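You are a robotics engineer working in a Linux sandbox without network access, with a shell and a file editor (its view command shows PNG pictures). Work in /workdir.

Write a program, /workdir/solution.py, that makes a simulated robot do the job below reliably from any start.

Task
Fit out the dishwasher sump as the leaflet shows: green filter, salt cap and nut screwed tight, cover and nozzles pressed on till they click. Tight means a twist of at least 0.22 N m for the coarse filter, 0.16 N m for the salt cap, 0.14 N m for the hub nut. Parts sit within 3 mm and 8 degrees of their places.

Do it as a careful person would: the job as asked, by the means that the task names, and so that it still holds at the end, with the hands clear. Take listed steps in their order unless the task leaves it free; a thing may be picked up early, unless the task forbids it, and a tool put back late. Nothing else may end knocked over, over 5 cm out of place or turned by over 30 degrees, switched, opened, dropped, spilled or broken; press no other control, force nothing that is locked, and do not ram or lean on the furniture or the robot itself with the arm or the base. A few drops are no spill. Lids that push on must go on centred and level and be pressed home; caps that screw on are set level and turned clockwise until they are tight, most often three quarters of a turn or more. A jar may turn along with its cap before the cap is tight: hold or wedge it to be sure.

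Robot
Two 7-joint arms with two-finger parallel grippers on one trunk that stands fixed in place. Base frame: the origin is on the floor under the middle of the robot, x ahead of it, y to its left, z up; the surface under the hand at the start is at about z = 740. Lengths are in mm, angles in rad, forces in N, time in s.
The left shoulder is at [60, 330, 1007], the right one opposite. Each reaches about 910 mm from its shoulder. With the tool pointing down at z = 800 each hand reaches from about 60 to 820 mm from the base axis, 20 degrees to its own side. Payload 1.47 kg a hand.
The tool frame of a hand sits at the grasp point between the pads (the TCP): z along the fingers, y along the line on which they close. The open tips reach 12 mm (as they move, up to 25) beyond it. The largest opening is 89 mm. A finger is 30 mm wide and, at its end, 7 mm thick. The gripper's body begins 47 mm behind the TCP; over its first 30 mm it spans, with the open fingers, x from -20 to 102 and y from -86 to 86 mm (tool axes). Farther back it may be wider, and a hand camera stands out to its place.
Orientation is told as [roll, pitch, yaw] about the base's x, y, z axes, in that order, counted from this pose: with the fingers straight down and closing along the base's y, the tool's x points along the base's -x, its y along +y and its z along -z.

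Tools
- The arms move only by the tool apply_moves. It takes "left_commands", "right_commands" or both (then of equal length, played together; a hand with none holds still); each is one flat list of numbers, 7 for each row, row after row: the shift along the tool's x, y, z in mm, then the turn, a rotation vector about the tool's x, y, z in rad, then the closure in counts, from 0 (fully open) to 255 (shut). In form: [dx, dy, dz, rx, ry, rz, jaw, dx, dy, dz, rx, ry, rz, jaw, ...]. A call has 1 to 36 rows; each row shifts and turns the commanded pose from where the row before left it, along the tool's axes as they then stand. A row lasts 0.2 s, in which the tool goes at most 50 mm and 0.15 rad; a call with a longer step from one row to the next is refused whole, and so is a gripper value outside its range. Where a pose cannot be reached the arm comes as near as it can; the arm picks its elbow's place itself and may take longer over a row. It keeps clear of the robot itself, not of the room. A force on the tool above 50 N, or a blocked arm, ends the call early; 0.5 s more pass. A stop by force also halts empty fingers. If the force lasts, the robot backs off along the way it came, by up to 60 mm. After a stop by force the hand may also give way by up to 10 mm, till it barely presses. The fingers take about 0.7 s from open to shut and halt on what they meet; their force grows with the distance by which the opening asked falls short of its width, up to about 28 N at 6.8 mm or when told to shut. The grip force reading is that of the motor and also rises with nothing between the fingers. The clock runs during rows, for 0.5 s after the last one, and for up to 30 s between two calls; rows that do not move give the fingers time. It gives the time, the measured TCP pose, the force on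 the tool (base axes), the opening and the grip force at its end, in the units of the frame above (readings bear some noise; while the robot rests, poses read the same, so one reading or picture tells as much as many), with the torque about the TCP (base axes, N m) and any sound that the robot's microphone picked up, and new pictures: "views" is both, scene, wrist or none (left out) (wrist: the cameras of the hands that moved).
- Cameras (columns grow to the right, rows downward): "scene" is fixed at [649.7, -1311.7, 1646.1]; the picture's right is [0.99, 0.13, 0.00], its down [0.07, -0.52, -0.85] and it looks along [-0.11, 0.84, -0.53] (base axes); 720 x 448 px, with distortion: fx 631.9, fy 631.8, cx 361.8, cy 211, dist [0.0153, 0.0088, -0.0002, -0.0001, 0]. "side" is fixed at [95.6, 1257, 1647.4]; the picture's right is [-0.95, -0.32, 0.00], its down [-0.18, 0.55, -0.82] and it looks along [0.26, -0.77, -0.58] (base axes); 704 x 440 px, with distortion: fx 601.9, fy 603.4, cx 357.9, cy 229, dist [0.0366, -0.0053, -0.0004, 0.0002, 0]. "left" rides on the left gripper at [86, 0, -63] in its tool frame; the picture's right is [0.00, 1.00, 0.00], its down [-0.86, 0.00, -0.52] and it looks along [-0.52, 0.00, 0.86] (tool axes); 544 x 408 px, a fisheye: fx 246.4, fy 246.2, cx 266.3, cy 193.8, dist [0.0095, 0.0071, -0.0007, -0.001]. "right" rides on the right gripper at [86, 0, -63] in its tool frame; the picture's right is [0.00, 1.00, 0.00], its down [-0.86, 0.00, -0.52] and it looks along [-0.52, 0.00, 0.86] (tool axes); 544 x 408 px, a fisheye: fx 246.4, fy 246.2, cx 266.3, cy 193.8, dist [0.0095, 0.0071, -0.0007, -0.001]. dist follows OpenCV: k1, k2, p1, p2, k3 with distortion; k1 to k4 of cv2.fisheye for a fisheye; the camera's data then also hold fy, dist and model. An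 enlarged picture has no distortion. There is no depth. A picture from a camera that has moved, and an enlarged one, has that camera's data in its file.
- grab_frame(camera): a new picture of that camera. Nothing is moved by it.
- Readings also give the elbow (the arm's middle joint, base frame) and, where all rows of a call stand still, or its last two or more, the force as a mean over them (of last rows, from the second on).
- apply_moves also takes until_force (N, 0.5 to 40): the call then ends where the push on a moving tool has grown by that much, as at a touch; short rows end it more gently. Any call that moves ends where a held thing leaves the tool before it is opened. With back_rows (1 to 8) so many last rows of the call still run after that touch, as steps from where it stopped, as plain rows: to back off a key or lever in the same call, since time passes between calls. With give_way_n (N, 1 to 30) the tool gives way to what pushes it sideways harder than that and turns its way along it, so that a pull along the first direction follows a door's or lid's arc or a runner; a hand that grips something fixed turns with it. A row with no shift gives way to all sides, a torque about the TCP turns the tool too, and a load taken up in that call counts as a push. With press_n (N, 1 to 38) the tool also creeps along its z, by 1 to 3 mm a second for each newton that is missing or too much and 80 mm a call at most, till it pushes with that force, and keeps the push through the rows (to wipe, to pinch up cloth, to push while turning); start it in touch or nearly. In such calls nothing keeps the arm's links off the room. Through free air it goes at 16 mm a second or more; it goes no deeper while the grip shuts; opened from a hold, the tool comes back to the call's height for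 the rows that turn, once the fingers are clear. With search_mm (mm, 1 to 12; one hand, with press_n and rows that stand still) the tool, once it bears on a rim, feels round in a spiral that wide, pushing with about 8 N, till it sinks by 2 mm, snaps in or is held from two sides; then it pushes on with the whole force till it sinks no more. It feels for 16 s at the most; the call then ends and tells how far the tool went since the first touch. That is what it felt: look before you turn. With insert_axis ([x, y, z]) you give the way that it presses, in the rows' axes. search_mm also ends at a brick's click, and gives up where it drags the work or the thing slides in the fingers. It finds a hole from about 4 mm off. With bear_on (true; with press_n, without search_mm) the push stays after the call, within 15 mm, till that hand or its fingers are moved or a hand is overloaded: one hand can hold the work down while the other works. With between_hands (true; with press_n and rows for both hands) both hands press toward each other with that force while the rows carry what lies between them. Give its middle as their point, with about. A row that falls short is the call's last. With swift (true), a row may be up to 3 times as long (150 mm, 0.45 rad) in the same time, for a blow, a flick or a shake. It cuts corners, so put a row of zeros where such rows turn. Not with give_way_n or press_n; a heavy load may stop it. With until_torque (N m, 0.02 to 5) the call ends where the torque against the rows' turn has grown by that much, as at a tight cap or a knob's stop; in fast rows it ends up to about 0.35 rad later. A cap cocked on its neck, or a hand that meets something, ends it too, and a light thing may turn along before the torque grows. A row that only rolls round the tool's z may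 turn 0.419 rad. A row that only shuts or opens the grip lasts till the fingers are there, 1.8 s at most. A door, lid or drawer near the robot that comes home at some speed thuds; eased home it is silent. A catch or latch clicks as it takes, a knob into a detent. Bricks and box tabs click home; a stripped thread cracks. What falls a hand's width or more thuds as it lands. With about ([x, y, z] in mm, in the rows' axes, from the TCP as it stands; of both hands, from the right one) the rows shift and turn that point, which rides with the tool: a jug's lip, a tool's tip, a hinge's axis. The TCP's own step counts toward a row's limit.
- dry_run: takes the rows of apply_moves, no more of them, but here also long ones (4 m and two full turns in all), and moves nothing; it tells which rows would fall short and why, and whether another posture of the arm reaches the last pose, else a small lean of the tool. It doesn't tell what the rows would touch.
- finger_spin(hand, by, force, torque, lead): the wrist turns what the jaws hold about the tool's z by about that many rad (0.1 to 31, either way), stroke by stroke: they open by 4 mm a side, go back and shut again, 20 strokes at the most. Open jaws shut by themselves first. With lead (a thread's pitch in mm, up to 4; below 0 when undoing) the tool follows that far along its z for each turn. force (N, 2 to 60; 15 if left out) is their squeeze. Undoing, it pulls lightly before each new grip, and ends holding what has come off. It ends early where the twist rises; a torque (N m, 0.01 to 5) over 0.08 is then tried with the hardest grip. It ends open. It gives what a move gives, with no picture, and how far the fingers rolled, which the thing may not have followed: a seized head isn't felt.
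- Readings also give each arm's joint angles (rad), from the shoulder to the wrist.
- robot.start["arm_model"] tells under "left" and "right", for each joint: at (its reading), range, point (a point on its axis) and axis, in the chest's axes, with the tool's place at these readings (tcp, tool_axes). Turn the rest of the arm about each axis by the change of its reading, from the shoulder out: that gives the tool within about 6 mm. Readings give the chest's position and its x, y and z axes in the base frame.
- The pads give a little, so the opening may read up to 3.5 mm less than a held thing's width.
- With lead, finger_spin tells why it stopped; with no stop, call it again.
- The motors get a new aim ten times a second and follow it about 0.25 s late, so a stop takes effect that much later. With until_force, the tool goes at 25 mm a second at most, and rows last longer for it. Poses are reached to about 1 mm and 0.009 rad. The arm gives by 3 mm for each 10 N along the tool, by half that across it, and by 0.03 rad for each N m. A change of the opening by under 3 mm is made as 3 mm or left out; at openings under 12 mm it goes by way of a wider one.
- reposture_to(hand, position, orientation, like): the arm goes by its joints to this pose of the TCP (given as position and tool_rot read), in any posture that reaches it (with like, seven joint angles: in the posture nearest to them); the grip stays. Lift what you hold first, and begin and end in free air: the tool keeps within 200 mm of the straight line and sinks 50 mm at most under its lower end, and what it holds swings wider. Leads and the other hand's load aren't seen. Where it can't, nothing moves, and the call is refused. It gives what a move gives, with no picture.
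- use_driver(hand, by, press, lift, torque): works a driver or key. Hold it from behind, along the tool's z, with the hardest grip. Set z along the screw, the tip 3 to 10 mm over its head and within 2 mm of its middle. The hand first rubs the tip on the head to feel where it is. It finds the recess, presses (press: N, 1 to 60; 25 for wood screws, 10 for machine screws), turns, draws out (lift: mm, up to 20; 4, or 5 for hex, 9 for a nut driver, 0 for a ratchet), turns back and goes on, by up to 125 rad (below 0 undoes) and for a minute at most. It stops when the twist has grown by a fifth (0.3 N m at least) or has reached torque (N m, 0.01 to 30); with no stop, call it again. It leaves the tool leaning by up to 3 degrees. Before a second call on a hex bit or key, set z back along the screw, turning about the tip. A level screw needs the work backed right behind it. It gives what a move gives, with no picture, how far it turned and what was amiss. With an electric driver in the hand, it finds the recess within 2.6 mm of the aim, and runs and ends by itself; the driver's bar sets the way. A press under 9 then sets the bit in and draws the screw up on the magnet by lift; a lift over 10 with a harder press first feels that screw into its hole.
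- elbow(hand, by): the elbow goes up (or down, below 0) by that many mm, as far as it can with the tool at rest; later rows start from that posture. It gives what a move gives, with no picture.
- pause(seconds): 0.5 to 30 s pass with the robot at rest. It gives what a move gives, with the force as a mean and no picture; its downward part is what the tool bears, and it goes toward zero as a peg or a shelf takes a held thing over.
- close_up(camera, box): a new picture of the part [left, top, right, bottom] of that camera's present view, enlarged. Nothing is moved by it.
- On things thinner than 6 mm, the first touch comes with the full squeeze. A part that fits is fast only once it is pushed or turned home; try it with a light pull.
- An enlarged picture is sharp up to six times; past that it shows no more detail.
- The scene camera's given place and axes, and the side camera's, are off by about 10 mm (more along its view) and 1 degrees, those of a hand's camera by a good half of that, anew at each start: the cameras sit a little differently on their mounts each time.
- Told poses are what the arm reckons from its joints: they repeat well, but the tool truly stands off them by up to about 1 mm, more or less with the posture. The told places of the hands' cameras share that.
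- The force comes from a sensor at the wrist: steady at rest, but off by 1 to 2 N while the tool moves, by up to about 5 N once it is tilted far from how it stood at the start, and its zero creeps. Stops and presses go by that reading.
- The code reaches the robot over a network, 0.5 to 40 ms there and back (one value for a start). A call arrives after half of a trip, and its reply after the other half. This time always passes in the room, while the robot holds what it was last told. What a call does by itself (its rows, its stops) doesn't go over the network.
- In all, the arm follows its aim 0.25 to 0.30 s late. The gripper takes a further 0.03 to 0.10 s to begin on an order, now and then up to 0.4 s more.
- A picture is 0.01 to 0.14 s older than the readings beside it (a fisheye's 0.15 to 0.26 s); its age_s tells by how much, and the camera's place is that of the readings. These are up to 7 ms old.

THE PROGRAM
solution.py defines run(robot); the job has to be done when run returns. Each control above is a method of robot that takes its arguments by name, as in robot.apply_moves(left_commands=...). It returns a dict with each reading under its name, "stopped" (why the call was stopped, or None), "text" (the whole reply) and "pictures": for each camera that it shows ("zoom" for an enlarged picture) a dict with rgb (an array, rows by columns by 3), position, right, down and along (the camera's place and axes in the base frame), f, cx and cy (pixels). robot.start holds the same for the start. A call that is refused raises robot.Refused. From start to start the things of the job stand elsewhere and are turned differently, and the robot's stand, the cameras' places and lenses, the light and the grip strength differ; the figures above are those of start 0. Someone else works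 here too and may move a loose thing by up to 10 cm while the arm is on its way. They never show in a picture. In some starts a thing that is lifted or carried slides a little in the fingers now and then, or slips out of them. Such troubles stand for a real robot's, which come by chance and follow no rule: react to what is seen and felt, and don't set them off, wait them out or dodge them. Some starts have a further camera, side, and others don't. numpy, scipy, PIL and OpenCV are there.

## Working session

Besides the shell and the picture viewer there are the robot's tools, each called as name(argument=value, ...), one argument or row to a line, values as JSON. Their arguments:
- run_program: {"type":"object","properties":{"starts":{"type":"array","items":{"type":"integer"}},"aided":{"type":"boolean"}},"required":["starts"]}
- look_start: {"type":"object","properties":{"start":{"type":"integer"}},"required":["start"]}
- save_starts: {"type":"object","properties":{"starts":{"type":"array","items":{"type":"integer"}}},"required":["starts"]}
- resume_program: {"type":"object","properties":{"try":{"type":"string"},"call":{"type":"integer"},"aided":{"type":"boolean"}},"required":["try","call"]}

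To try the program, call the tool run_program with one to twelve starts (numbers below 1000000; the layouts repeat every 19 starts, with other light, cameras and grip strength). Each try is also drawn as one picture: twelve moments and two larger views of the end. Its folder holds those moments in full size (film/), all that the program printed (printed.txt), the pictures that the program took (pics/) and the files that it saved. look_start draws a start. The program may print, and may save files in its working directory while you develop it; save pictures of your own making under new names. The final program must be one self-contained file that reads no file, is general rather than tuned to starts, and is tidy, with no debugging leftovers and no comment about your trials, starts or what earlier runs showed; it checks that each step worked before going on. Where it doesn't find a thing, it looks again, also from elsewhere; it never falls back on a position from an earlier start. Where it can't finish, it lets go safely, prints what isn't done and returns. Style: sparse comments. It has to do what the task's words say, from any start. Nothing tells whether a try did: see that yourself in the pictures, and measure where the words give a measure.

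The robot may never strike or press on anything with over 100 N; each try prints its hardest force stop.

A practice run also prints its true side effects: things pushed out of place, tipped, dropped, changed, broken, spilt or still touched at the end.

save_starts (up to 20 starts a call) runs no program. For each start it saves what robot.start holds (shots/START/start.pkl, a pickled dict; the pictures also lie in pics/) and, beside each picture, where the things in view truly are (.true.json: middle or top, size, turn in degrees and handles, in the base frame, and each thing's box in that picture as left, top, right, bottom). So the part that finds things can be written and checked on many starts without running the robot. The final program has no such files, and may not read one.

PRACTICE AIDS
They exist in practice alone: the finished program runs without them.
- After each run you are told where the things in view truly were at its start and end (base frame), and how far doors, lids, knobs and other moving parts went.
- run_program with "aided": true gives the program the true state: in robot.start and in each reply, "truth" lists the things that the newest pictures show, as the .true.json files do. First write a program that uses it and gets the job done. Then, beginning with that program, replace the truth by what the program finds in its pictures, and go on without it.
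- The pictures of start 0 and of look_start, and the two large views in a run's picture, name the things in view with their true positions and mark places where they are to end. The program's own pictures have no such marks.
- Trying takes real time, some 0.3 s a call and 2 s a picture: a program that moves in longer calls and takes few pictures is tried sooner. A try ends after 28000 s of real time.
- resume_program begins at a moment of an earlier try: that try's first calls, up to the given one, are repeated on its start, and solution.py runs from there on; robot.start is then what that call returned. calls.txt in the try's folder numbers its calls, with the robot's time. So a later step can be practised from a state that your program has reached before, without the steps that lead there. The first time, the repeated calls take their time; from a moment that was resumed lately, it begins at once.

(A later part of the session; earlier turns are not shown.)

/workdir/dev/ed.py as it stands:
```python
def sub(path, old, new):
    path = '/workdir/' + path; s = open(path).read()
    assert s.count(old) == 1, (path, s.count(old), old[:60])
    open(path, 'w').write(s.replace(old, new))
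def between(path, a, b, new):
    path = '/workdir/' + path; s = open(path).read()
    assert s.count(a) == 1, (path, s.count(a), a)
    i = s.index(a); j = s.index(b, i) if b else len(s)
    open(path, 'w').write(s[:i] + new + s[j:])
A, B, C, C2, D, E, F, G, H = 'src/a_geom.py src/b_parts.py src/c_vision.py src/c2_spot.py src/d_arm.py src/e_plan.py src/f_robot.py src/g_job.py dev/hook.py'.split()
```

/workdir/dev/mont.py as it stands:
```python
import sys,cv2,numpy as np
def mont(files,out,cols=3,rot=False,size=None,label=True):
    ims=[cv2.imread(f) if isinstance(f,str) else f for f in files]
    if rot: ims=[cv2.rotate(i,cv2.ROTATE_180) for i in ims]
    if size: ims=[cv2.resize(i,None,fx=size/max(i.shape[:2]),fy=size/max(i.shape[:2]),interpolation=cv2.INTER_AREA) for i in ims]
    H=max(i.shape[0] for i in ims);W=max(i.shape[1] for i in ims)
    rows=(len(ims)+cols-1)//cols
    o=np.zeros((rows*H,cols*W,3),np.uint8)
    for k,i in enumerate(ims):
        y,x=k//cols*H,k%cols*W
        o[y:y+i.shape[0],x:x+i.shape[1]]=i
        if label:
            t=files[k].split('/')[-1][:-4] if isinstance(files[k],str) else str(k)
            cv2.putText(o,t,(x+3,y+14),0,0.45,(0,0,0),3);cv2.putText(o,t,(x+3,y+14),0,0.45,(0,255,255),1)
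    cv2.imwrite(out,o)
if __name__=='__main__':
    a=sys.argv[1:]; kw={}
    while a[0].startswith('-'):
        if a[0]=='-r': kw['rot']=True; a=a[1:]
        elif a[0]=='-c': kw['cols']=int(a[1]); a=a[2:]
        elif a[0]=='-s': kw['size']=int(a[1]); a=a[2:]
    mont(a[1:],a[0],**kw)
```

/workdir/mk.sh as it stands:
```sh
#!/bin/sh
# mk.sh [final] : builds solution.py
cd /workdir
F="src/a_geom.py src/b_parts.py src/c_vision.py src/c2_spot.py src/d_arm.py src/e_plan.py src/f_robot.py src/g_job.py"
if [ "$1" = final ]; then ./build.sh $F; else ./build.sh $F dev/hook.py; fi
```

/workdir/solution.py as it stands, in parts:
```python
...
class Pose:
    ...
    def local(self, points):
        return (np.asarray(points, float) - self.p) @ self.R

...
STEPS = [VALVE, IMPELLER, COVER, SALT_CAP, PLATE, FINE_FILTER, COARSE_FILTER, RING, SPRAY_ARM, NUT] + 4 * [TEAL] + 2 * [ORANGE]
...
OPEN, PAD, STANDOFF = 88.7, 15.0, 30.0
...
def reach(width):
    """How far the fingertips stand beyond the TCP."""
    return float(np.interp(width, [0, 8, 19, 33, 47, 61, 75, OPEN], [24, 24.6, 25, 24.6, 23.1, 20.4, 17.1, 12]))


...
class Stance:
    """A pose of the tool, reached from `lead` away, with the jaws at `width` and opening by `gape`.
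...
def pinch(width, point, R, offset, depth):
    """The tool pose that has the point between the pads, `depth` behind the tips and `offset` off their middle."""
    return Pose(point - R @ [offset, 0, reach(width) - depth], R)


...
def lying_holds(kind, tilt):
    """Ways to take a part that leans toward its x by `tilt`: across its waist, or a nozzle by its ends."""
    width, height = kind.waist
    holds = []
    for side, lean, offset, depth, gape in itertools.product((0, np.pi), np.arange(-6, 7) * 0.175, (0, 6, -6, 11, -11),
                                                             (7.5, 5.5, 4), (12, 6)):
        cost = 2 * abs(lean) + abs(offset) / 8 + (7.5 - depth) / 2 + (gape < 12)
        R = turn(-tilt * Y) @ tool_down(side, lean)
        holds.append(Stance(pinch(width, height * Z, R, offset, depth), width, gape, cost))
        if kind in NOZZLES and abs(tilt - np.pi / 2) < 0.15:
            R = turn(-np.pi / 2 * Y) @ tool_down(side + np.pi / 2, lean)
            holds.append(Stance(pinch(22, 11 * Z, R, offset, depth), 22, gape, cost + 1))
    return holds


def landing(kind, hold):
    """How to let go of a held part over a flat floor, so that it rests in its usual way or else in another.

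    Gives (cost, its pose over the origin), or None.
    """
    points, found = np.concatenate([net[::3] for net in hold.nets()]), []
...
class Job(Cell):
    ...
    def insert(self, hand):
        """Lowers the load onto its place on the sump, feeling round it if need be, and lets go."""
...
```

```bash
cd /workdir && sed -n '838,852p;906,926p' runs/058_start151/log.txt | cut -c1-230; ./py dev/mont.py -c 3 -s 420 /tmp/m.png runs/058_start151/v124.jpg runs/058_start151/v132.jpg runs/058_start151/v135.jpg
```

```text
 729 1087.5 > detour fine filter 
 729 1087.5 < detour <left cost 1.9 [456.32 477.76 784.48] tilt 30.1>-61 yaw 119.4 w 54+12 q [-0.18  0.31  0.03  2.24 -0.65  0.9  -0.71]> <left cost 2.1 [460.   495.46 772.56] tilt 65.1>90 yaw 90.0 w 54+12 q [-0.78  0.82  0.    1.
 729 1087.5 > pick fine filter <left cost 1.9 [456.32 477.76 784.48] tilt 30.1>-61 yaw 119.4 w 54+12 q [-0.18  0.31  0.03  2.24 -0.65  0.9  -0.71]>
 730 1094.3       . l apply 1  [478.2 457.6 865. ] F [-0.6  0.3 -0.1] Tz -0.03 w 66.0 
 731 1095.7       . l repos 0  [456.4 478.  848.9] F [-0.4  0.4 -0.6] Tz -0.05 w 66.0 
 732 1096.7       . l apply 2  [455.4 477.4 823.7] F [-0.3  0.  -0.8] Tz -0.05 w 66.0 
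 733 1099.0       . l apply 9 {'until_force': 6} [456.3 478.2 783.7] F [-0.6  0.2 -0.2] Tz -0.06 w 66.0 
 735 1100.1     fit#158 pick fine filter v [124] score 0.52 [469.32 454.41 766.85] tilt 84.8>119 yaw 108.8 moved [-0.21  0.12  0.34] [ 0.01  0.01 -0.05]
 736 1101.7       . l apply 1  [456.4 478.  784.1] F [-0.4  0.1 -0.4] Tz -0.05 w 60.8 
 736 1101.7   ! SETBACK in pick the fingers did not close on the fine filter
 736 1101.7   UPEND failed the fingers did not close on the fine filter
 736 1101.7 > withdraw 
 737 1103.0       . l apply 4  [456.3 478.  824.4] F [-0.2  0.1 -0.9] Tz -0.05 w 60.8 
 737 1103.0 > search fine filter
 738 1104.0       . l apply 1  [456.3 477.9 824.4] F [-0.3  0.1 -0.6] Tz -0.05 w 88.3 
 775 1180.9 > detour fine filter 
 775 1180.9 < detour <left cost 0.9 [432.06 477.96 782.5 ] tilt 20.1>-120 yaw 60.4 w 54+12 q [-1.41  0.17  1.    2.61 -1.17  0.37 -1.42]> <left cost 1.0 [446.46 491.18 776.06] tilt 64.8>60 yaw 60.0 w 54+12 q [-0.98  1.05  0.5   1.
 775 1180.9 > pick fine filter <left cost 0.9 [432.06 477.96 782.5 ] tilt 20.1>-120 yaw 60.4 w 54+12 q [-1.41  0.17  1.    2.61 -1.17  0.37 -1.42]>
 776 1203.0       . l apply 1  [459.5 458.4 863.7] F [-0.5  0.   0. ] Tz -0.04 w 66.0 
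 777 1205.2       . l repos 0  [432.4 478.4 847.7] F [-0.3  0.   0.2] Tz -0.05 w 66.0 
 778 1206.2       . l apply 2  [431.8 478.1 821.1] F [-0.2  0.6 -0.5] Tz -0.03 w 66.0 
 779 1208.5       . l apply 9 {'until_force': 6} [431.8 478.4 781.8] F [ 0.1  0.3 -0.1] Tz -0.03 w 66.0 
 781 1209.7     fit#173 pick fine filter v [132] score 0.42 [447.15 508.86 765.87] tilt 84.2>-118 yaw 152.3 moved [-0.73  1.11 -0.29] [-0.64  0.34  1.86]
 782 1210.4       . l apply 1  [431.2 478.5 781.8] F [ 0.1  0.4 -0.2] Tz -0.03 w 66.0 
 783 1212.0       . l apply 1  [431.2 478.4 781.9] F [0.3 0.3 0. ] Tz -0.02 w 60.5 
 783 1212.0   ! SETBACK in pick the fingers did not close on the fine filter
 783 1212.0   ! SETBACK in dislodge the fingers did not close on the fine filter
 783 1212.0 > withdraw 
 784 1213.3       . l apply 4  [431.8 478.7 821.7] F [ 0.   0.3 -0.5] Tz -0.04 w 60.5 
 784 1213.3 > regain 
 785 1214.5       . l apply 2  [431.8 478.9 847.1] F [-0.1  0.3 -0.4] Tz -0.04 w 60.5 
 786 1216.7       . l repos 0  [ 250.   519.6 1059.2] F [-0.5 -0.1 -0.9] Tz -0.03 w 60.5 
 787 1219.4       . r repos 0  [ 372.6 -239.6 1040.6] F [ 0.2 -0.2  0.9] Tz -0.02 w 88.7 
 788 1221.1       . r repos 0  [ 494.6   40.1 1022.1] F [ 0.3 -0.2  0.4] Tz -0.02 w 88.7 
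 791 1227.0       . r repos 0  [ 640.5  -93.  1021.6] F [ 0.4 -0.1  0.7] Tz -0.02 w 88.7 
 793 1228.1     fit#174 regain sump v [133, 134] score 0.51 [586.73  -7.69 739.77] tilt 0.1>-78 yaw 88.9 moved [ 0.53 -0.16 -0.24] [ 0.07  0.02 -0.25]
```

View /tmp/m.png

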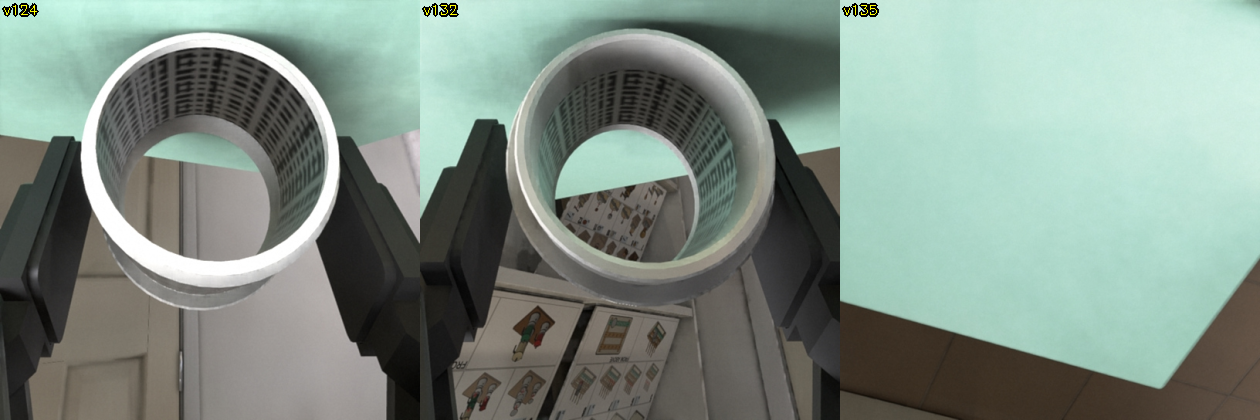

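```bash
cd /workdir && grep -n "OPEN\b" src/a_geom.py src/d_arm.py | head; grep -n "255\|PAD" src/*.py | cut -c1-200; sed -n 1,168p src/d_arm.py
```

```text
src/d_arm.py:5:OPEN, PAD, STANDOFF = 88.7, 15.0, 30.0
src/d_arm.py:19:    return float(np.interp(width, [0, 8, 19, 33, 47, 61, 75, OPEN], [24, 24.6, 25, 24.6, 23.1, 20.4, 17.1, 12]))
src/d_arm.py:25:    knuckle = float(np.interp(width, [0, 18, 47, OPEN], [54, 62, 75, 88]))
src/d_arm.py:296:        jaw = int(np.clip(round((OPEN - width) / 0.349), 0, 255))
src/c2_spot.py:39:            layers = 16 * np.sqrt(rgb + np.float32(8)), weight, shares.get(colour, shares["mint"]) / np.float32(255)
src/c_vision.py:27:    """How surely (0 to 255) each pixel has each colour, once the cast that shows on the table is taken out."""
src/c_vision.py:31:    return {name: (255 * odd / total + 0.5).astype(np.uint8) for name, odd in odds.items()}
src/c_vision.py:85:        share = self.shares[kind.colour][tuple(np.rint(self.project(points)).astype(int).T[::-1])] / 255
src/d_arm.py:5:OPEN, PAD, STANDOFF = 88.7, 15.0, 30.0
src/d_arm.py:26:    side = [((-PAD, inner, tip - 12), (PAD, inner + 7, tip)),
src/d_arm.py:27:            ((-PAD, inner, tip - 46), (PAD, inner + 13, tip - 12)),
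src/d_arm.py:28:            ((-PAD, inner + 3, tip - 62), (PAD, inner + 30, tip - 42)),
src/d_arm.py:296:        jaw = int(np.clip(round((OPEN - width) / 0.349), 0, 255))
src/e_plan.py:108:        rise = (PAD + offset * np.sign(lean)) * abs(np.sin(lean))
src/g_job.py:209:        tips = [(0, 0), (0, 12), (0, -12)] + [(lean, -PAD * np.sign(lean)) for lean in (0.3, -0.3, 0.6, -0.6)]
src/g_job.py:535:                if not hand.load and hand.jaw == 255 and hand.width > 1:


# ---------------------------------------------------------------- arms, grippers and their cameras

OPEN, PAD, STANDOFF = 88.7, 15.0, 30.0
MAST = np.array([-100.0, 0.0, 0.0])


class Setback(Exception):
    """A step that went wrong and may be tried again."""


class Refusal(Setback):
    """A move for which there was no way."""


def reach(width):
    """How far the fingertips stand beyond the TCP."""
    return float(np.interp(width, [0, 8, 19, 33, 47, 61, 75, OPEN], [24, 24.6, 25, 24.6, 23.1, 20.4, 17.1, 12]))


def gripper_boxes(width):
    """(low corner, high corner) of the boxes that make up a gripper, fingers first, in the tool frame."""
    tip, inner = reach(width), width / 2
    knuckle = float(np.interp(width, [0, 18, 47, OPEN], [54, 62, 75, 88]))
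    side = [((-PAD, inner, tip - 12), (PAD, inner + 7, tip)),
            ((-PAD, inner, tip - 46), (PAD, inner + 13, tip - 12)),
            ((-PAD, inner + 3, tip - 62), (PAD, inner + 30, tip - 42)),
            ((-9, inner + 3, tip - 100), (9, knuckle, tip - 52))]
    fingers = [box for (x0, y0, z0), (x1, y1, z1) in side
               for box in (((x0, y0, z0), (x1, y1, z1)), ((x0, -y1, z0), (x1, -y0, z1)))]
    return np.array(fingers + [((-22, -53, -75), (29, 53, -44)), ((-38, -53, -160), (38, 53, -75)),
                               ((-59, -30, -120), (-30, 30, -78)), ((70, -18, -100), (112, 18, -45)),
                               ((30, -12, -132), (90, 12, -90))], float)


@functools.lru_cache(None)
def gripper_points(width):
    """Points over the faces of a gripper: a fine net on its fingers, and a coarse one on the rest."""
    def net(boxes, step):
        points = []
        for low, high in boxes:
            grid = np.stack(np.meshgrid(*(np.linspace(a, b, int((b - a) / step) + 2) for a, b in zip(low, high))), -1)
            points.append(grid[((grid == low) | (grid == high)).any(-1)])
        return np.concatenate(points)

    boxes = gripper_boxes(width)
    return net(boxes[:4], 3), net(boxes[4:], 10)


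def tool_down(yaw, lean=0.0):
    return turn(yaw * Z) @ turn(lean * Y) @ DOWN


def finger_shape(width, margin=1.5):
    return Shape([block((low + high)[:2] / 2, (high - low)[:2] + 2 * margin, low[2], high[2] + margin)
                  for low, high in gripper_boxes(width)[:10]], step=50)


class Chain:
    """An arm's kinematics, for many postures at a time."""

    def __init__(self, model, chest):
        self.at, (self.low, self.high) = np.array(model["at"]), np.array(model["range"]).T
        self.axes, self.points = unit(np.array(model["axis"]) @ chest.R.T), chest(model["point"])
        self.tool = chest @ Pose(model["tcp"], Rotation.from_matrix(np.array(model["tool_axes"]).T).as_matrix())
        self.sense = np.sign(self.axes[0, 2])
        self.crosses = [np.cross(np.eye(3), axis) for axis in self.axes]

    def forward(self, q):
        R, t = np.tile(np.eye(3), (len(q), 1, 1)), np.zeros((len(q), 3))
        points, axes = np.zeros((2, len(q), 7, 3))
        turns = (q - self.at)[:, :, None, None]
        for i, K in enumerate(self.crosses):
            points[:, i], axes[:, i] = R @ self.points[i] + t, R @ self.axes[i]
            R = R @ (np.eye(3) + np.sin(turns[:, i]) * K + (1 - np.cos(turns[:, i])) * (K @ K))
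            t = points[:, i] - R @ self.points[i]
        return R @ self.tool.p + t, R @ self.tool.R, points, axes

    def solve(self, places, turns, q, swivel=0.05):
        """Postures near q for these tool poses; NaN where there is none."""
        q, live = np.array(q, float), np.flatnonzero(~np.isnan(q).any(1))
        ease = np.array([1, 1, swivel, 1, 1, 1, 1])
        for _ in range(24):
            if not len(live):
                break
            p, R, points, axes = self.forward(q[live])
            error = np.c_[(places[live] - p) / 300, Rotation.from_matrix(turns[live] @ R.transpose(0, 2, 1)).as_rotvec()]
            J = np.concatenate([np.cross(axes, p[:, None] - points) / 300, axes], 2) * ease[:, None]
            step = (J @ np.linalg.solve(J.transpose(0, 2, 1) @ J + 1e-4 * np.eye(6), error[..., None]))[..., 0] * ease
            q[live] += step / np.maximum(1, np.abs(step).max(1, keepdims=True) / 0.5)
            live = live[np.abs(error).max(1) > 2e-3]
        q[live] = np.nan
        return q

    def near(self, poses, q):
        places, turns = np.array([pose.p for pose in poses]), np.array([pose.R for pose in poses])
        return self.solve(places, turns, np.broadcast_to(q, (len(poses), 7)))

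    def stops(self, start, goal, depth=3):
        """Postures by way of which the joints go to the goal while the tool keeps near a straight line."""
        places, turns = self.forward(np.linspace(start, goal, 9))[:2]
        straight = np.linspace(places[0], places[-1], 9)
        if depth and (np.linalg.norm(places - straight, axis=1).max() > 70 or (straight - places)[:, 2].max() > 20):
            middle = self.near([Pose(straight[4], turns[4])], (start + goal) / 2)
            if self.slack(middle)[0] > 0.05:
                return self.stops(start, middle[0], depth - 1) + self.stops(middle[0], goal, depth - 1)
        return [goal]

    def limbs(self, q):
        """Points along the middle of the arm, from the elbow to the gripper."""
        places, turns, points, _ = self.forward(q)
        wrist = np.stack([places - behind * turns[:, :, 2] for behind in (240, 195)], 1)
        return np.concatenate([np.linspace(points[:, 3], points[:, 5], 6, axis=1), wrist], 1)

    def carry(self, q, points):
        """Where these points of the tool frame are in each posture."""
        places, turns = self.forward(q)[:2]
        return points @ turns.transpose(0, 2, 1) + places[:, None]

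    def slack(self, q):
        """The least room to a joint limit, a stretched elbow or a straight wrist, in rad."""
        room = np.minimum(q - self.low, self.high - q).min(1)
        return np.nan_to_num(np.min([room, q[:, 3] - 0.62, q[:, 5]], 0), nan=-1)

    def postures(self, poses, margin=0.12):
        """A roomy posture for each tool pose, with the elbow up if that will do; NaN where there is none."""
        places, turns = np.array([pose.p for pose in poses]), np.array([pose.R for pose in poses])
        wrists = places - 230 * turns[:, :, 2] - self.points[0]
        found, best = np.full((len(poses), 7), np.nan), np.full(len(poses), margin)
        for swivel, roll in itertools.product((0.0, 0.5, -0.5, 1.0, -1.0), (0.0, 1.7, -1.7)):
            todo = np.flatnonzero((best < 0.3) & (np.linalg.norm(wrists, axis=1) < 730))
            if not len(todo):
                break
            q = np.tile([0, 0.6, swivel, 1.9, roll, 1.2, 0], (len(todo), 1))
            q[:, 0] = self.sense * np.arctan2(wrists[todo, 1], wrists[todo, 0]) - swivel
            M = self.forward(q)[1].transpose(0, 2, 1) @ turns[todo]
            q[:, 6] = self.sense * np.arctan2(M[:, 1, 0] - M[:, 0, 1], M[:, 0, 0] + M[:, 1, 1])
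            q = wrap(self.solve(places[todo], turns[todo], q))
            slack = self.slack(q)
            better = slack > best[todo] + 0.1 * abs(swivel)
            found[todo[better]], best[todo[better]] = q[better], slack[better]
        return found


class Lens:
    """Where a hand's camera is told to sit, where it was found to sit, and how the table looks to it."""

    def __init__(self, picture, tool):
        self.told = Pose((86.0, 0.0, -63.4), tool.R.T @ axes_of(picture))
        self.mount, self.table = self.told, None
        self.f, self.centre = picture["f"], np.array([picture["cx"], picture["cy"]])
        self.size = np.array(picture["rgb"].shape[1::-1])

    def box(self, points):
        """The part of the fisheye picture that holds these points of the tool frame."""
        q = self.mount.local(points)
        pixels = self.centre + self.f * unit(q[:, :2]) * np.arctan2(np.hypot(q[:, 0], q[:, 1]), q[:, 2])[:, None]
        middle = (pixels.min(0) + pixels.max(0)) / 2
        half = np.clip(np.ptp(pixels, axis=0).max() / 2, 42, 140)
        middle = np.clip(middle, half, self.size - 1 - half)
        return [int(v) for v in (*(middle - half), *(middle + half))]


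def axes_of(picture):
    return Rotation.from_matrix(np.c_[picture["right"], picture["down"], picture["along"]]).as_matrix()
```

```bash
cd /workdir && cat > /tmp/e1.py <<'EOF'
from ed import *
sub(G, "if not hand.load and hand.jaw == 255 and hand.width > 1:", "if not hand.load and hand.jaw > 250 and hand.width > 1:")
sub(E, """            holds.append(Stance(pinch(22, 11 * Z, R, offset, depth), 22, gape, cost + 1))
    return holds
""", """            holds.append(Stance(pinch(22, 11 * Z, R, offset, depth), 22, gape, cost + 1))
    return [hold for hold in holds if girth(kind, hold) < hold.width + 3]


def girth(kind, hold):
    \"\"\"How wide the part is where the pads close on it.\"\"\"
    x, y, z = hold.tool.local(kind.shape.points).T
    return 2 * np.abs(y[(np.abs(x) < PAD + 1.5) & (z < reach(hold.width))]).max(initial=0)
""")
EOF
./py /tmp/e1.py && ./mk.sh final >/dev/null && cat > /tmp/t1.py <<'EOF'
import sys; sys.path.insert(0,'/workdir')
from solution import *
import solution
for k in STEPS[:11]:
    if not k.waist: continue
    for t in k.tilts:
        hs = lying_holds(k, t)
        print(k.name, round(np.degrees(t)), len(hs), sorted({round(girth(k,h)) for h in hs}))
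EOF
./py /tmp/t1.py
```

```text
check valve 0 780 [26]
check valve 114 780 [26]
check valve 71 780 [26]
check valve 180 780 [26]
impeller 0 780 [28, 32]
impeller 90 780 [32]
impeller 140 780 [32]
pump cover 0 780 [45, 46, 47]
pump cover 90 780 [45, 46, 47]
pump cover 180 780 [46, 47]
salt cap 0 780 [57]
salt cap 90 780 [57]
salt cap 180 780 [57]
fine filter 0 72 [36, 38, 51, 53, 54]
fine filter 85 368 [0, 13, 35, 42, 47, 48, 50, 52, 53, 54, 55]
fine filter 180 700 [40, 42, 44, 45, 49, 50, 51, 52, 53, 54, 55, 56]
coarse filter 0 72 [44, 45, 46, 47, 48, 49, 50]
coarse filter 85 364 [26, 35, 44, 46, 47, 48, 50]
coarse filter 145 652 [26, 35, 44, 46, 47, 48, 50]
hub nut 0 780 [30]
hub nut 90 780 [30]
hub nut 180 780 [30]
teal nozzle 90 1560 [18, 22]
teal nozzle 64 780 [18]
teal nozzle 0 780 [18]
teal nozzle 180 780 [18]
```

```bash
cd /workdir && echo '{"steps":7,"upend":{"fine filter":[85,180],"coarse filter":[85,145]}}' > dev/config.json && ./mk.sh
```

```text
2110 solution.py
```

run_program(
  starts=[154,155,156,159,164,169],
)

```text
start 154: the program ran to its end; ended at 1275 s after 864 calls; force stops 0; side effects: none; picture: runs/059_start154/film.png
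truly, at the start (base frame, mm): dishwasher sump middle [502.0, 75.0, 805.0], turned -95.0 degrees; pump impeller middle [325.0, 299.0, 754.0], turned 98.0 degrees; check valve middle [519.0, 244.0, 751.0], turned -120.0 degrees; sieve plate middle [656.0, 440.0, 761.0], turned -40.0 degrees; fine filter middle [437.0, 527.0, 778.0], turned 109.0 degrees; bearing ring middle [527.0, -281.0, 757.0], turned -92.0 degrees; spare spray arm middle [585.0, -438.0, 753.0], turned 169.0 degrees; pump cover middle [655.0, 287.0, 760.0], turned -167.0 degrees; coarse filter middle [483.0, 396.0, 778.0], turned -93.0 degrees; salt cap middle [357.0, 437.0, 757.0], turned -37.0 degrees; hub nut middle [346.0, 25.0, 748.0], turned 36.0 degrees; orange nozzle middle [577.0, -104.0, 749.0], turned -76.0 degrees; teal nozzle middle [319.0, -375.0, 749.0], turned 102.0 degrees; teal nozzle middle [505.0, -209.0, 757.0], turned -102.0 degrees; teal nozzle middle [595.0, -304.0, 757.0], turned -7.0 degrees; teal nozzle middle [585.0, -221.0, 757.0], turned -125.0 degrees
truly, at the end (base frame, mm): dishwasher sump middle [501.0, 75.0, 805.0], turned -94.0 degrees; pump impeller middle [456.0, 42.0, 810.0], turned 130.0 degrees; check valve middle [451.0, -13.0, 804.0], turned -145.0 degrees; sieve plate middle [493.0, 131.0, 809.0], turned -95.0 degrees; fine filter middle [493.0, 131.0, 784.0], turned -115.0 degrees; bearing ring middle [527.0, -281.0, 757.0], turned -92.0 degrees; spare spray arm middle [585.0, -438.0, 753.0], turned 169.0 degrees; pump cover middle [456.0, 43.0, 813.0], turned 160.0 degrees; coarse filter middle [493.0, 131.0, 804.0], turned -95.0 degrees; salt cap middle [549.0, -11.0, 809.0], turned 69.0 degrees; hub nut middle [346.0, 25.0, 748.0], turned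 36.0 degrees; orange nozzle middle [479.0, -340.0, 757.0], turned 60.0 degrees; teal nozzle middle [319.0, -375.0, 749.0], turned 102.0 degrees; teal nozzle middle [504.0, -212.0, 757.0], turned -105.0 degrees; teal nozzle middle [599.0, -305.0, 757.0], turned -14.0 degrees; teal nozzle middle [586.0, -225.0, 757.0], turned -78.0 degrees
Setback: no way was found to take the impeller.
Setback: no way was found to take the impeller.
The salt cap is tight at 0.24 N m.
UPENDED fine filter 85
UPENDED coarse filter 146
Setback: the coarse filter is no longer where it was.
Setback: the coarse filter is no longer where it was.
The coarse filter is tight at 0.42 N m.
Gave up: dev stop. Not done: bearing ring, spray arm, hub nut, teal nozzle, teal nozzle, teal nozzle, teal nozzle, orange nozzle, orange nozzle.

start 155: the program ran to its end; ended at 1655 s after 1069 calls; force stops 0; side effects: none; picture: runs/059_start155/film.png
truly, at the start (base frame, mm): dishwasher sump middle [480.0, 80.0, 805.0], turned -89.0 degrees; pump impeller middle [312.0, 81.0, 750.0], turned 27.0 degrees; check valve middle [264.0, 424.0, 751.0], turned 103.0 degrees; sieve plate middle [555.0, 519.0, 757.0], turned 163.0 degrees; fine filter middle [424.0, 529.0, 774.0], turned 32.0 degrees; bearing ring middle [460.0, -255.0, 757.0], turned -90.0 degrees; spare spray arm middle [455.0, -413.0, 755.0], turned -42.0 degrees; pump cover middle [312.0, 294.0, 760.0], turned 70.0 degrees; coarse filter middle [481.0, 332.0, 778.0], turned -167.0 degrees; salt cap middle [308.0, 182.0, 749.0], turned -163.0 degrees; hub nut middle [466.0, -95.0, 748.0], turned -76.0 degrees; orange nozzle middle [315.0, -136.0, 757.0], turned -107.0 degrees; teal nozzle middle [282.0, -33.0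, 749.0], turned 29.0 degrees; teal nozzle middle [592.0, -50.0, 749.0], turned 86.0 degrees; teal nozzle middle [315.0, 18.0, 749.0], turned -29.0 degrees; teal nozzle middle [509.0, -224.0, 757.0], turned -168.0 degrees
truly, at the end (base frame, mm): dishwasher sump middle [480.0, 79.0, 805.0], turned -89.0 degrees; pump impeller middle [438.0, 43.0, 810.0], turned 31.0 degrees; check valve middle [438.0, -13.0, 804.0], turned 137.0 degrees; sieve plate middle [466.0, 134.0, 809.0], turned 91.0 degrees; fine filter middle [466.0, 133.0, 784.0], turned 151.0 degrees; bearing ring middle [460.0, -255.0, 757.0], turned -90.0 degrees; spare spray arm middle [455.0, -413.0, 755.0], turned -42.0 degrees; pump cover middle [438.0, 43.0, 813.0], turned 44.0 degrees; coarse filter middle [466.0, 134.0, 804.0], turned -91.0 degrees; salt cap middle [535.0, -2.0, 809.0], turned -47.0 degrees; hub nut middle [466.0, -95.0, 748.0], turned -76.0 degrees; orange nozzle middle [315.0, -136.0, 757.0], turned -107.0 degrees; teal nozzle middle [282.0, -33.0, 749.0], turned 29.0 degrees; teal nozzle middle [341.0, -80.0, 749.0], turned 179.0 degrees; teal nozzle middle [380.0, 360.0, 757.0], turned 30.0 degrees; teal nozzle middle [509.0, -224.0, 757.0], turned -168.0 degrees
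The salt cap is tight at 0.25 N m.
UPENDED fine filter 163
UPENDED coarse filter 77
Setback: the fingers did not close on the coarse filter.
Setback: the fingers did not close on the coarse filter.
Setback: the fingers did not close on the coarse filter.
Setback: the coarse filter was not found.
The coarse filter is tight at 0.46 N m.
Gave up: dev stop. Not done: bearing ring, spray arm, hub nut, teal nozzle, teal nozzle, teal nozzle, teal nozzle, orange nozzle, orange nozzle.

start 156: the program ran to its end; ended at 1328 s after 887 calls; force stops 0; side effects: none; picture: runs/059_start156/film.png
truly, at the start (base frame, mm): dishwasher sump middle [648.0, -88.0, 805.0], turned 177.0 degrees; pump impeller middle [439.0, 283.0, 755.0], turned -3.0 degrees; check valve middle [468.0, -29.0, 754.0], turned -166.0 degrees; sieve plate middle [713.0, 145.0, 761.0], turned -13.0 degrees; fine filter middle [573.0, 345.0, 778.0], turned 39.0 degrees; bearing ring middle [630.0, -396.0, 757.0], turned -90.0 degrees; spare spray arm middle [619.0, -486.0, 756.0], turned 0.0 degrees; pump cover middle [440.0, 63.0, 752.0], turned -15.0 degrees; coarse filter middle [598.0, 220.0, 778.0], turned 69.0 degrees; salt cap middle [695.0, 351.0, 754.0], turned 46.0 degrees; hub nut middle [475.0, -576.0, 748.0], turned 154.0 degrees; orange nozzle middle [444.0, -238.0, 749.0], turned 27.0 degrees; teal nozzle middle [441.0, -100.0, 749.0], turned 92.0 degrees; teal nozzle middle [654.0, -279.0, 757.0], turned -154.0 degrees; teal nozzle middle [483.0, -75.0, 749.0], turned -167.0 degrees; teal nozzle middle [413.0, -145.0, 749.0], turned -10.0 degrees
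truly, at the end (base frame, mm): dishwasher sump middle [649.0, -88.0, 805.0], turned 177.0 degrees; pump impeller middle [615.0, -43.0, 810.0], turned -50.0 degrees; check valve middle [559.0, -39.0, 804.0], turned -171.0 degrees; sieve plate middle [704.0, -78.0, 809.0], turned -3.0 degrees; fine filter middle [704.0, -78.0, 784.0], turned -102.0 degrees; bearing ring middle [630.0, -396.0, 757.0], turned -90.0 degrees; spare spray arm middle [619.0, -486.0, 756.0], turned 0.0 degrees; pump cover middle [615.0, -43.0, 813.0], turned -15.0 degrees; coarse filter middle [704.0, -78.0, 804.0], turned 177.0 degrees; salt cap middle [563.0, -137.0, 809.0], turned 151.0 degrees; hub nut middle [475.0, -576.0, 748.0], turned 154.0 degrees; orange nozzle middle [520.0, 41.0, 749.0], turned 0.0 degrees; teal nozzle middle [560.0, -599.0, 749.0], turned -120.0 degrees; teal nozzle middle [654.0, -279.0, 757.0], turned -154.0 degrees; teal nozzle middle [481.0, 21.0, 749.0], turned -60.0 degrees; teal nozzle middle [413.0, -145.0, 749.0], turned -10.0 degrees
The salt cap is tight at 0.26 N m.
UPENDED fine filter 179
UPENDED coarse filter 77
Setback: the coarse filter is no longer where it was.
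Setback: the coarse filter is no longer where it was.
The coarse filter is tight at 0.45 N m.
Gave up: dev stop. Not done: bearing ring, spray arm, hub nut, teal nozzle, teal nozzle, teal nozzle, teal nozzle, orange nozzle, orange nozzle.

start 159: the program ran to its end; ended at 1290 s after 826 calls; force stops 0; side effects: none; picture: runs/059_start159/film.png
truly, at the start (base frame, mm): dishwasher sump middle [606.0, 50.0, 805.0], turned 91.0 degrees; pump impeller middle [595.0, 298.0, 758.0], turned -17.0 degrees; check valve middle [664.0, 232.0, 754.0], turned 5.0 degrees; sieve plate middle [705.0, 449.0, 764.0], turned 76.0 degrees; fine filter middle [538.0, 539.0, 778.0], turned -95.0 degrees; bearing ring middle [610.0, -255.0, 757.0], turned -90.0 degrees; spare spray arm middle [671.0, -345.0, 756.0], turned -6.0 degrees; pump cover middle [440.0, 449.0, 758.0], turned -34.0 degrees; coarse filter middle [587.0, 404.0, 778.0], turned -96.0 degrees; salt cap middle [520.0, 336.0, 757.0], turned 83.0 degrees; hub nut middle [743.0, 118.0, 748.0], turned -84.0 degrees; orange nozzle middle [571.0, -439.0, 749.0], turned 123.0 degrees; teal nozzle middle [608.0, -151.0, 757.0], turned 148.0 degrees; teal nozzle middle [744.0, -109.0, 749.0], turned -14.0 degrees; teal nozzle middle [523.0, -412.0, 749.0], turned 103.0 degrees; teal nozzle middle [403.0, -272.0, 749.0], turned -180.0 degrees
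truly, at the end (base frame, mm): dishwasher sump middle [606.0, 50.0, 805.0], turned 91.0 degrees; pump impeller middle [648.0, 87.0, 810.0], turned -36.0 degrees; check valve middle [648.0, 142.0, 804.0], turned -1.0 degrees; sieve plate middle [620.0, -5.0, 809.0], turned 91.0 degrees; fine filter middle [619.0, -5.0, 784.0], turned -61.0 degrees; bearing ring middle [610.0, -255.0, 757.0], turned -90.0 degrees; spare spray arm middle [671.0, -345.0, 756.0], turned -6.0 degrees; pump cover middle [649.0, 87.0, 813.0], turned -88.0 degrees; coarse filter middle [562.0, 377.0, 778.0], turned 86.0 degrees; salt cap middle [551.0, 132.0, 809.0], turned -98.0 degrees; hub nut middle [461.0, -79.0, 748.0], turned -85.0 degrees; orange nozzle middle [571.0, -439.0, 749.0], turned 123.0 degrees; teal nozzle middle [606.0, -154.0, 757.0], turned -120.0 degrees; teal nozzle middle [580.0, -200.0, 757.0], turned 30.0 degrees; teal nozzle middle [523.0, -412.0, 749.0], turned 103.0 degrees; teal nozzle middle [403.0, -272.0, 749.0], turned -180.0 degrees
Setback: the orange nozzle slipped from the fingers.
The salt cap is tight at 0.25 N m.
UPENDED fine filter 173
UPENDED coarse filter 145
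Setback: the fingers met something beside the coarse filter.
Setback: the fingers met something beside the coarse filter.
Setback: the fingers met something beside the coarse filter.
Setback: the coarse filter is no longer where it was.
Setback: the fingers met something beside the coarse filter.
Setback: the fingers met something beside the coarse filter.
Setback: the fingers met something beside the coarse filter.
Setback: the fingers met something beside the coarse filter.
Gave up: the fingers met something beside the coarse filter. Not done: coarse filter, bearing ring, spray arm, hub nut, teal nozzle, teal nozzle, teal nozzle, teal nozzle, orange nozzle, orange nozzle.

start 164: the program ran to its end; ended at 1218 s after 854 calls; force stops 0; side effects: none; picture: runs/059_start164/film.png
truly, at the start (base frame, mm): dishwasher sump middle [515.0, 10.0, 805.0], turned -90.0 degrees; pump impeller middle [657.0, 137.0, 750.0], turned -23.0 degrees; check valve middle [361.0, 36.0, 754.0], turned 170.0 degrees; sieve plate middle [626.0, 302.0, 761.0], turned -88.0 degrees; fine filter middle [484.0, 235.0, 778.0], turned 120.0 degrees; bearing ring middle [513.0, -340.0, 757.0], turned -94.0 degrees; spare spray arm middle [495.0, -419.0, 756.0], turned 169.0 degrees; pump cover middle [366.0, 384.0, 760.0], turned 69.0 degrees; coarse filter middle [501.0, 339.0, 778.0], turned -99.0 degrees; salt cap middle [361.0, 493.0, 755.0], turned 46.0 degrees; hub nut middle [655.0, 79.0, 748.0], turned -48.0 degrees; orange nozzle middle [364.0, -20.0, 749.0], turned 21.0 degrees; teal nozzle middle [410.0, -300.0, 757.0], turned 134.0 degrees; teal nozzle middle [516.0, -486.0, 749.0], turned 93.0 degrees; teal nozzle middle [605.0, -361.0, 757.0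], turned 14.0 degrees; teal nozzle middle [359.0, -96.0, 749.0], turned 121.0 degrees
truly, at the end (base frame, mm): dishwasher sump middle [515.0, 10.0, 805.0], turned -90.0 degrees; pump impeller middle [472.0, -25.0, 810.0], turned -44.0 degrees; check valve middle [472.0, -81.0, 804.0], turned 171.0 degrees; sieve plate middle [502.0, 66.0, 809.0], turned -90.0 degrees; fine filter middle [501.0, 65.0, 784.0], turned -129.0 degrees; bearing ring middle [513.0, -340.0, 757.0], turned -94.0 degrees; spare spray arm middle [495.0, -419.0, 756.0], turned 169.0 degrees; pump cover middle [472.0, -26.0, 813.0], turned 21.0 degrees; coarse filter middle [502.0, 65.0, 804.0], turned -90.0 degrees; salt cap middle [569.0, -71.0, 809.0], turned 151.0 degrees; hub nut middle [400.0, 301.0, 756.0], turned 51.0 degrees; orange nozzle middle [579.0, -280.0, 757.0], turned -180.0 degrees; teal nozzle middle [410.0, -300.0, 757.0], turned 134.0 degrees; teal nozzle middle [516.0, -486.0, 749.0], turned 93.0 degrees; teal nozzle middle [605.0, -361.0, 757.0], turned 14.0 degrees; teal nozzle middle [379.0, -139.0, 749.0], turned 91.0 degrees
The salt cap is tight at 0.29 N m.
UPENDED fine filter 0
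UPENDED coarse filter 145
Setback: the coarse filter slipped in the fingers.
Setback: the coarse filter is no longer where it was.
Setback: the fingers did not close on the coarse filter.
Setback: the coarse filter is no longer where it was.
The coarse filter is tight at 0.40 N m.
Gave up: dev stop. Not done: bearing ring, spray arm, hub nut, teal nozzle, teal nozzle, teal nozzle, teal nozzle, orange nozzle, orange nozzle.

start 169: the program ran to its end; ended at 1439 s after 908 calls; force stops 0; side effects: none; picture: runs/059_start169/film.png
truly, at the start (base frame, mm): dishwasher sump middle [560.0, -29.0, 805.0], turned -91.0 degrees; pump impeller middle [610.0, 479.0, 750.0], turned -154.0 degrees; check valve middle [712.0, -49.0, 754.0], turned -129.0 degrees; sieve plate middle [766.0, 266.0, 754.0], turned -159.0 degrees; fine filter middle [456.0, 178.0, 778.0], turned 121.0 degrees; bearing ring middle [573.0, -359.0, 757.0], turned -88.0 degrees; spare spray arm middle [622.0, -488.0, 756.0], turned 178.0 degrees; pump cover middle [576.0, 159.0, 760.0], turned 95.0 degrees; coarse filter middle [546.0, 246.0, 778.0], turned -88.0 degrees; salt cap middle [593.0, 387.0, 756.0], turned 151.0 degrees; hub nut middle [651.0, -380.0, 756.0], turned -30.0 degrees; orange nozzle middle [684.0, -292.0, 757.0], turned -19.0 degrees; teal nozzle middle [694.0, -122.0, 749.0], turned 58.0 degrees; teal nozzle middle [414.0, -226.0, 749.0], turned 10.0 degrees; teal nozzle middle [422.0, -91.0, 749.0], turned 76.0 degrees; teal nozzle middle [460.0, -402.0, 757.0], turned -57.0 degrees
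truly, at the end (base frame, mm): dishwasher sump middle [560.0, -29.0, 805.0], turned -91.0 degrees; pump impeller middle [516.0, -64.0, 810.0], turned 146.0 degrees; check valve middle [514.0, -119.0, 804.0], turned -128.0 degrees; sieve plate middle [548.0, 26.0, 809.0], turned 89.0 degrees; fine filter middle [548.0, 26.0, 784.0], turned -175.0 degrees; bearing ring middle [573.0, -359.0, 757.0], turned -88.0 degrees; spare spray arm middle [622.0, -488.0, 756.0], turned 178.0 degrees; pump cover middle [516.0, -64.0, 813.0], turned 72.0 degrees; coarse filter middle [535.0, 262.0, 775.0], turned -139.0 degrees; salt cap middle [612.0, -112.0, 809.0], turned 87.0 degrees; hub nut middle [651.0, -380.0, 756.0], turned -30.0 degrees; orange nozzle middle [684.0, -292.0, 757.0], turned -19.0 degrees; teal nozzle middle [619.0, -300.0, 757.0], turned 30.0 degrees; teal nozzle middle [420.0, -100.0, 749.0], turned -90.0 degrees; teal nozzle middle [420.0, 60.0, 749.0], turned 60.0 degrees; teal nozzle middle [460.0, -402.0, 757.0], turned -57.0 degrees
Setback: the salt cap slipped from the fingers.
The salt cap is tight at 0.27 N m.
UPENDED fine filter 180
UPENDED coarse filter 146
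Setback: the fingers met something beside the coarse filter.
Setback: the fingers met something beside the coarse filter.
Setback: the fingers met something beside the coarse filter.
Setback: the fingers met something beside the coarse filter.
Setback: the fingers met something beside the coarse filter.
Setback: the fingers met something beside the coarse filter.
Setback: the fingers met something beside the coarse filter.
Setback: the coarse filter is no longer where it was.
Gave up: the coarse filter is no longer where it was. Not done: coarse filter, bearing ring, spray arm, hub nut, teal nozzle, teal nozzle, teal nozzle, teal nozzle, orange nozzle, orange nozzle.
```

```bash
cd /workdir; L=runs/059_start159/log.txt; n=$(grep -n "===== coarse" $L | cut -d: -f1); tail -n +$n $L | grep -v "  \. " | cut -c1-200 | sed -n 1,60p
```

```text
 614  855.6 ===== coarse filter cpu 151
 614  855.6 > study left coarse filter
 622  866.0     fit#124 study coarse filter v [103, 104] score 0.96 [586.74 404.11 747.13] tilt 0.3>-38 yaw 83.8 moved [-0.03  0.19 -0.65] [-1.34 -0.26  0.11]
 622  866.0     fit#125 settle coarse filter v [103, 104] score 0.67 [586.78 404.08 747.14] tilt 0.2>-25 yaw 83.9 moved [ 0.02  0.01 -0.86] [0.09 0.19 0.09]
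 622  866.0 < study True cpu 1.6
 622  866.0 > detour coarse filter 
 622  866.0 < detour <left cost 2.8 [587.53 408.82 820.24] tilt 11.4>83 yaw -96.1 w 8+14 q [-0.18  0.44 -0.03  1.89  0.26  0.89  1.08]> <left cost 3.0 [560.   359.27 792.98] tilt 64.9>-90 yaw -90.0 w 
 622  866.0 > pick coarse filter <left cost 2.8 [587.53 408.82 820.24] tilt 11.4>83 yaw -96.1 w 8+14 q [-0.18  0.44 -0.03  1.89  0.26  0.89  1.08]>
 629  876.4     fit#126 pick coarse filter v [105] score 0.75 [587.05 403.01 746.82] tilt 0.5>-156 yaw 84.0 moved [-0.04 -1.11 -0.32] [ 0.1  -0.6   0.09]
 632  879.5 > put_down left <left cost 3.0 [560.   359.27 792.98] tilt 64.9>-90 yaw -90.0 w 8+14 q [ 0.35  0.71 -0.    1.83 -1.04  1.39  2.57]>
 639  889.6   UPEND coarse filter 85.0 True [559.89 429.47 769.93] tilt 76.6>-91 yaw 91.4
 639  889.6 > study left coarse filter
 648  899.5     fit#127 study coarse filter v [106, 107] score 0.71 [558.53 426.13 768.5 ] tilt 78.8>-92 yaw 106.1 moved [-1.96 -3.58 -2.55] [ 2.13 -3.09 -0.51]
 648  899.5     fit#128 study coarse filter v [106, 107] score 0.73 [556.39 424.55 770.03] tilt 83.0>-88 yaw 130.6 moved [-2.4  -5.51 -3.19] [ 6.43 -5.05  3.05]
 648  899.5     fit#129 study coarse filter v [106, 107] score 0.71 [558.53 426.13 768.5 ] tilt 78.8>-92 yaw 106.1 moved [-1.96 -3.58 -2.55] [ 2.13 -3.09 -0.51]
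 648  899.5     fit#130 settle coarse filter v [106, 107] score 0.49 [558.05 424.91 771.72] tilt 84.8>-91 yaw 136.2 moved [ 0.34  0.25 -0.02] [-0.22  0.05 -2.54]
 648  899.5 < study True cpu 6.7
 648  899.5 > detour coarse filter 
 648  899.5 < detour <left cost 0.0 [557.69 403.   789.32] tilt 0.0>-92 yaw -90.9 w 47+12 q [-0.14  0.38 -0.    2.11  0.    0.66  1.41]> <left cost 0.2 [560.   391.04 801.76] tilt 60.2>-90 yaw -90.0 w
 648  899.5 > pick coarse filter <left cost 0.0 [557.69 403.   789.32] tilt 0.0>-92 yaw -90.9 w 47+12 q [-0.14  0.38 -0.    2.11  0.    0.66  1.41]>
 654  916.5     fit#131 pick coarse filter v [108] score 0.62 [558.18 425.1  771.97] tilt 85.2>-91 yaw 136.6 moved [0.1  0.17 0.03] [ 0.43  0.35 -0.09]
 656  919.7 > put_down left <left cost 0.2 [560.   391.04 801.76] tilt 60.2>-90 yaw -90.0 w 47+12 q [ 0.26  0.62 -0.    1.91 -1.06  1.29  2.53]>
 663  929.6   UPEND coarse filter 145 True [559.92 416.99 810.87] tilt 145.4>-90 yaw -96.5
 663  929.6 > search coarse filter
 670  938.5     fit#132 spot coarse filter v [109, 110] score 0.81 [556.22 377.17 756.51] tilt 11.8>-18 yaw 43.0 moved [0.09 5.32 7.87] [ 7.59  9.43 42.32]
 670  938.5     fit#133 spot coarse filter v [109, 110] score 0.47 [553.26 379.65 807.43] tilt 142.8>146 yaw -31.2 moved [ 4.22 -2.26  5.52] [-154.58   43.89   51.4 ]
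 670  938.5     fit#134 spot coarse filter v [110, 109] score 0.44 [566.06 389.06 813.15] tilt 152.2>71 yaw 177.7 moved [ 0.66 -3.71  8.62] [  0.33 166.46  38.98]
 670  938.5 > study left coarse filter
 676  961.5     fit#135 study coarse filter v [111, 112] score 0.59 [555.59 379.48 755.99] tilt 12.6>-34 yaw 39.1 moved [-1.03  0.54 -0.61] [ 2.67 -0.41 -4.01]
 676  961.5     fit#136 study coarse filter v [111, 112] score 0.59 [555.59 379.48 755.99] tilt 12.6>-34 yaw 39.1 moved [-1.03  0.54 -0.61] [ 2.67 -0.41 -4.01]
 676  961.5     fit#137 study coarse filter v [111, 112] score 0.59 [555.59 379.48 755.99] tilt 12.6>-34 yaw 39.1 moved [-1.03  0.54 -0.61] [ 2.67 -0.41 -4.01]
 676  961.5 < study True cpu 7.2
 676  961.5 < search None cpu 24.4
 676  961.5 > settings  coarse filter
 676  961.5 < settings  cpu 0.9
 676  961.5 > pick coarse filter <left cost 0.3 [568.44 370.96 824.88] tilt 12.6>-34 yaw -140.9 w 8+14 q [-0.03  0.44 -0.    1.86 -0.15  1.03  0.73]>
 681  977.1   ! SETBACK in pick the fingers met something beside the coarse filter
 681  977.1 > withdraw 
 682  978.4 > regain 
 689  989.7     fit#138 regain sump v [113, 114] score 0.50 [594.06  49.81 739.93] tilt 0.0>20 yaw 90.9 moved [-0.09  0.3  -0.1 ] [-0.01  0.04 -0.  ]
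 689  989.7 > study left coarse filter
 695  997.2     fit#139 study coarse filter v [115, 116] score 0.60 [557.17 380.4  756.03] tilt 11.8>-39 yaw 45.3 moved [0.9  0.72 0.13] [ 1.47 -2.1   6.14]
 695  997.2     fit#140 study coarse filter v [115, 116] score 0.58 [548.94 367.47 813.27] tilt 151.2>39 yaw -86.5 moved [-0.85  0.62  1.71] [-142.07   64.35   -0.19]
 695  997.2     fit#141 study coarse filter v [115, 116] score 0.58 [561.7  374.85 753.37] tilt 6.5>98 yaw -1.2 moved [ 0.16  2.37 -2.09] [-16.24 -10.81 -39.51]
 695  997.2 < study True cpu 7.5
 695  997.2 > settings  coarse filter
 695  997.2 < settings  cpu 1.1
 695  997.2 > pick coarse filter <left cost 0.5 [568.43 371.4  825.14] tilt 11.8>-39 yaw -134.7 w 8+14 q [-0.03  0.42 -0.    1.89 -0.16  1.    0.86]>
 700 1014.2   ! SETBACK in pick the fingers met something beside the coarse filter
 700 1014.2 > withdraw 
 701 1015.6 > regain 
 708 1027.2     fit#142 regain sump v [117, 118] score 0.46 [594.01  49.45 739.77] tilt 0.0>-90 yaw 90.9 moved [-0.05 -0.44 -0.16] [ 0.05  0.   -0.01]
 708 1027.2 > study left coarse filter
 714 1036.9     fit#143 study coarse filter v [119, 120] score 0.59 [556.58 379.05 756.49] tilt 12.3>-25 yaw 45.3 moved [ 0.4  -0.26  0.41] [-2.11  1.9   0.07]
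 714 1036.9     fit#144 study coarse filter v [119, 120] score 0.59 [556.58 379.05 756.49] tilt 12.3>-25 yaw 45.3 moved [ 0.4  -0.26  0.41] [-2.11  1.9   0.07]
 714 1036.9     fit#145 study coarse filter v [119, 120] score 0.59 [556.58 379.05 756.49] tilt 12.3>-25 yaw 45.3 moved [ 0.4  -0.26  0.41] [-2.11  1.9   0.07]
 714 1036.9 < study True cpu 8.7
 714 1036.9 > settings  coarse filter
 714 1036.9 < settings  cpu 1.0
 714 1036.9 > pick coarse filter <left cost 1.4 [570.15 372.6  825.47] tilt 12.3>-25 yaw -134.7 w 8+14 q [-0.04  0.45 -0.    1.84 -0.12  1.05  0.81]>
```

```bash
cd /workdir && ./py dev/mont.py -c 4 -s 380 /tmp/m.png runs/059_start159/v10{3,6}.jpg runs/059_start159/v11{1,2}.jpg; L=runs/059_start169/log.txt; n=$(grep -n "===== coarse" $L | cut -d: -f1); tail -n +$n $L | grep -v "  \. " | grep -A12 "UPEND coarse filter 145" | cut -c1-200
```

```text
 689  942.0   UPEND coarse filter 145 True [520.98 223.26 812.21] tilt 145.9>91 yaw -105.0
 689  942.0 > search coarse filter
 696  950.5     fit#132 spot coarse filter v [114, 115] score 0.83 [518.7  274.52 746.35] tilt 5.4>161 yaw 82.2 moved [ 2.04 -0.53 -1.78] [-5.13 -2.91 82.19]
 696  950.5     fit#133 spot coarse filter v [115, 114] score 0.56 [513.05 233.   814.29] tilt 145.1>39 yaw -97.4 moved [-1.53 -2.29 11.69] [-90.32 113.53   0.08]
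 696  950.5     fit#134 spot coarse filter v [114, 115] score 0.54 [493.44 261.82 751.75] tilt 12.4>-90 yaw -1.9 moved [1.47 1.38 3.05] [12.4   0.24 -1.98]
 696  950.5 > study left coarse filter
 702  974.0     fit#135 study coarse filter v [116, 117] score 0.56 [516.94 269.02 748.52] tilt 11.6>102 yaw 60.3 moved [-0.37 -0.55  1.69] [ -8.     0.16 -21.7 ]
 702  974.0     fit#136 study coarse filter v [116, 117] score 0.55 [486.67 273.5  765.92] tilt 80.0>0 yaw 7.4 moved [ 0.18 -1.83 -5.1 ] [-52.08  68.04 -70.25]
 702  974.0     fit#137 study coarse filter v [116, 117] score 0.56 [520.08 271.51 749.89] tilt 10.3>152 yaw 67.5 moved [-0.66 -1.44  3.19] [ -1.19  -4.77 -14.6 ]
 702  974.0 < study True cpu 7.2
 702  974.0 < search None cpu 24.9
 702  974.0 > settings  coarse filter
 702  974.0 < settings  cpu 0.4
```

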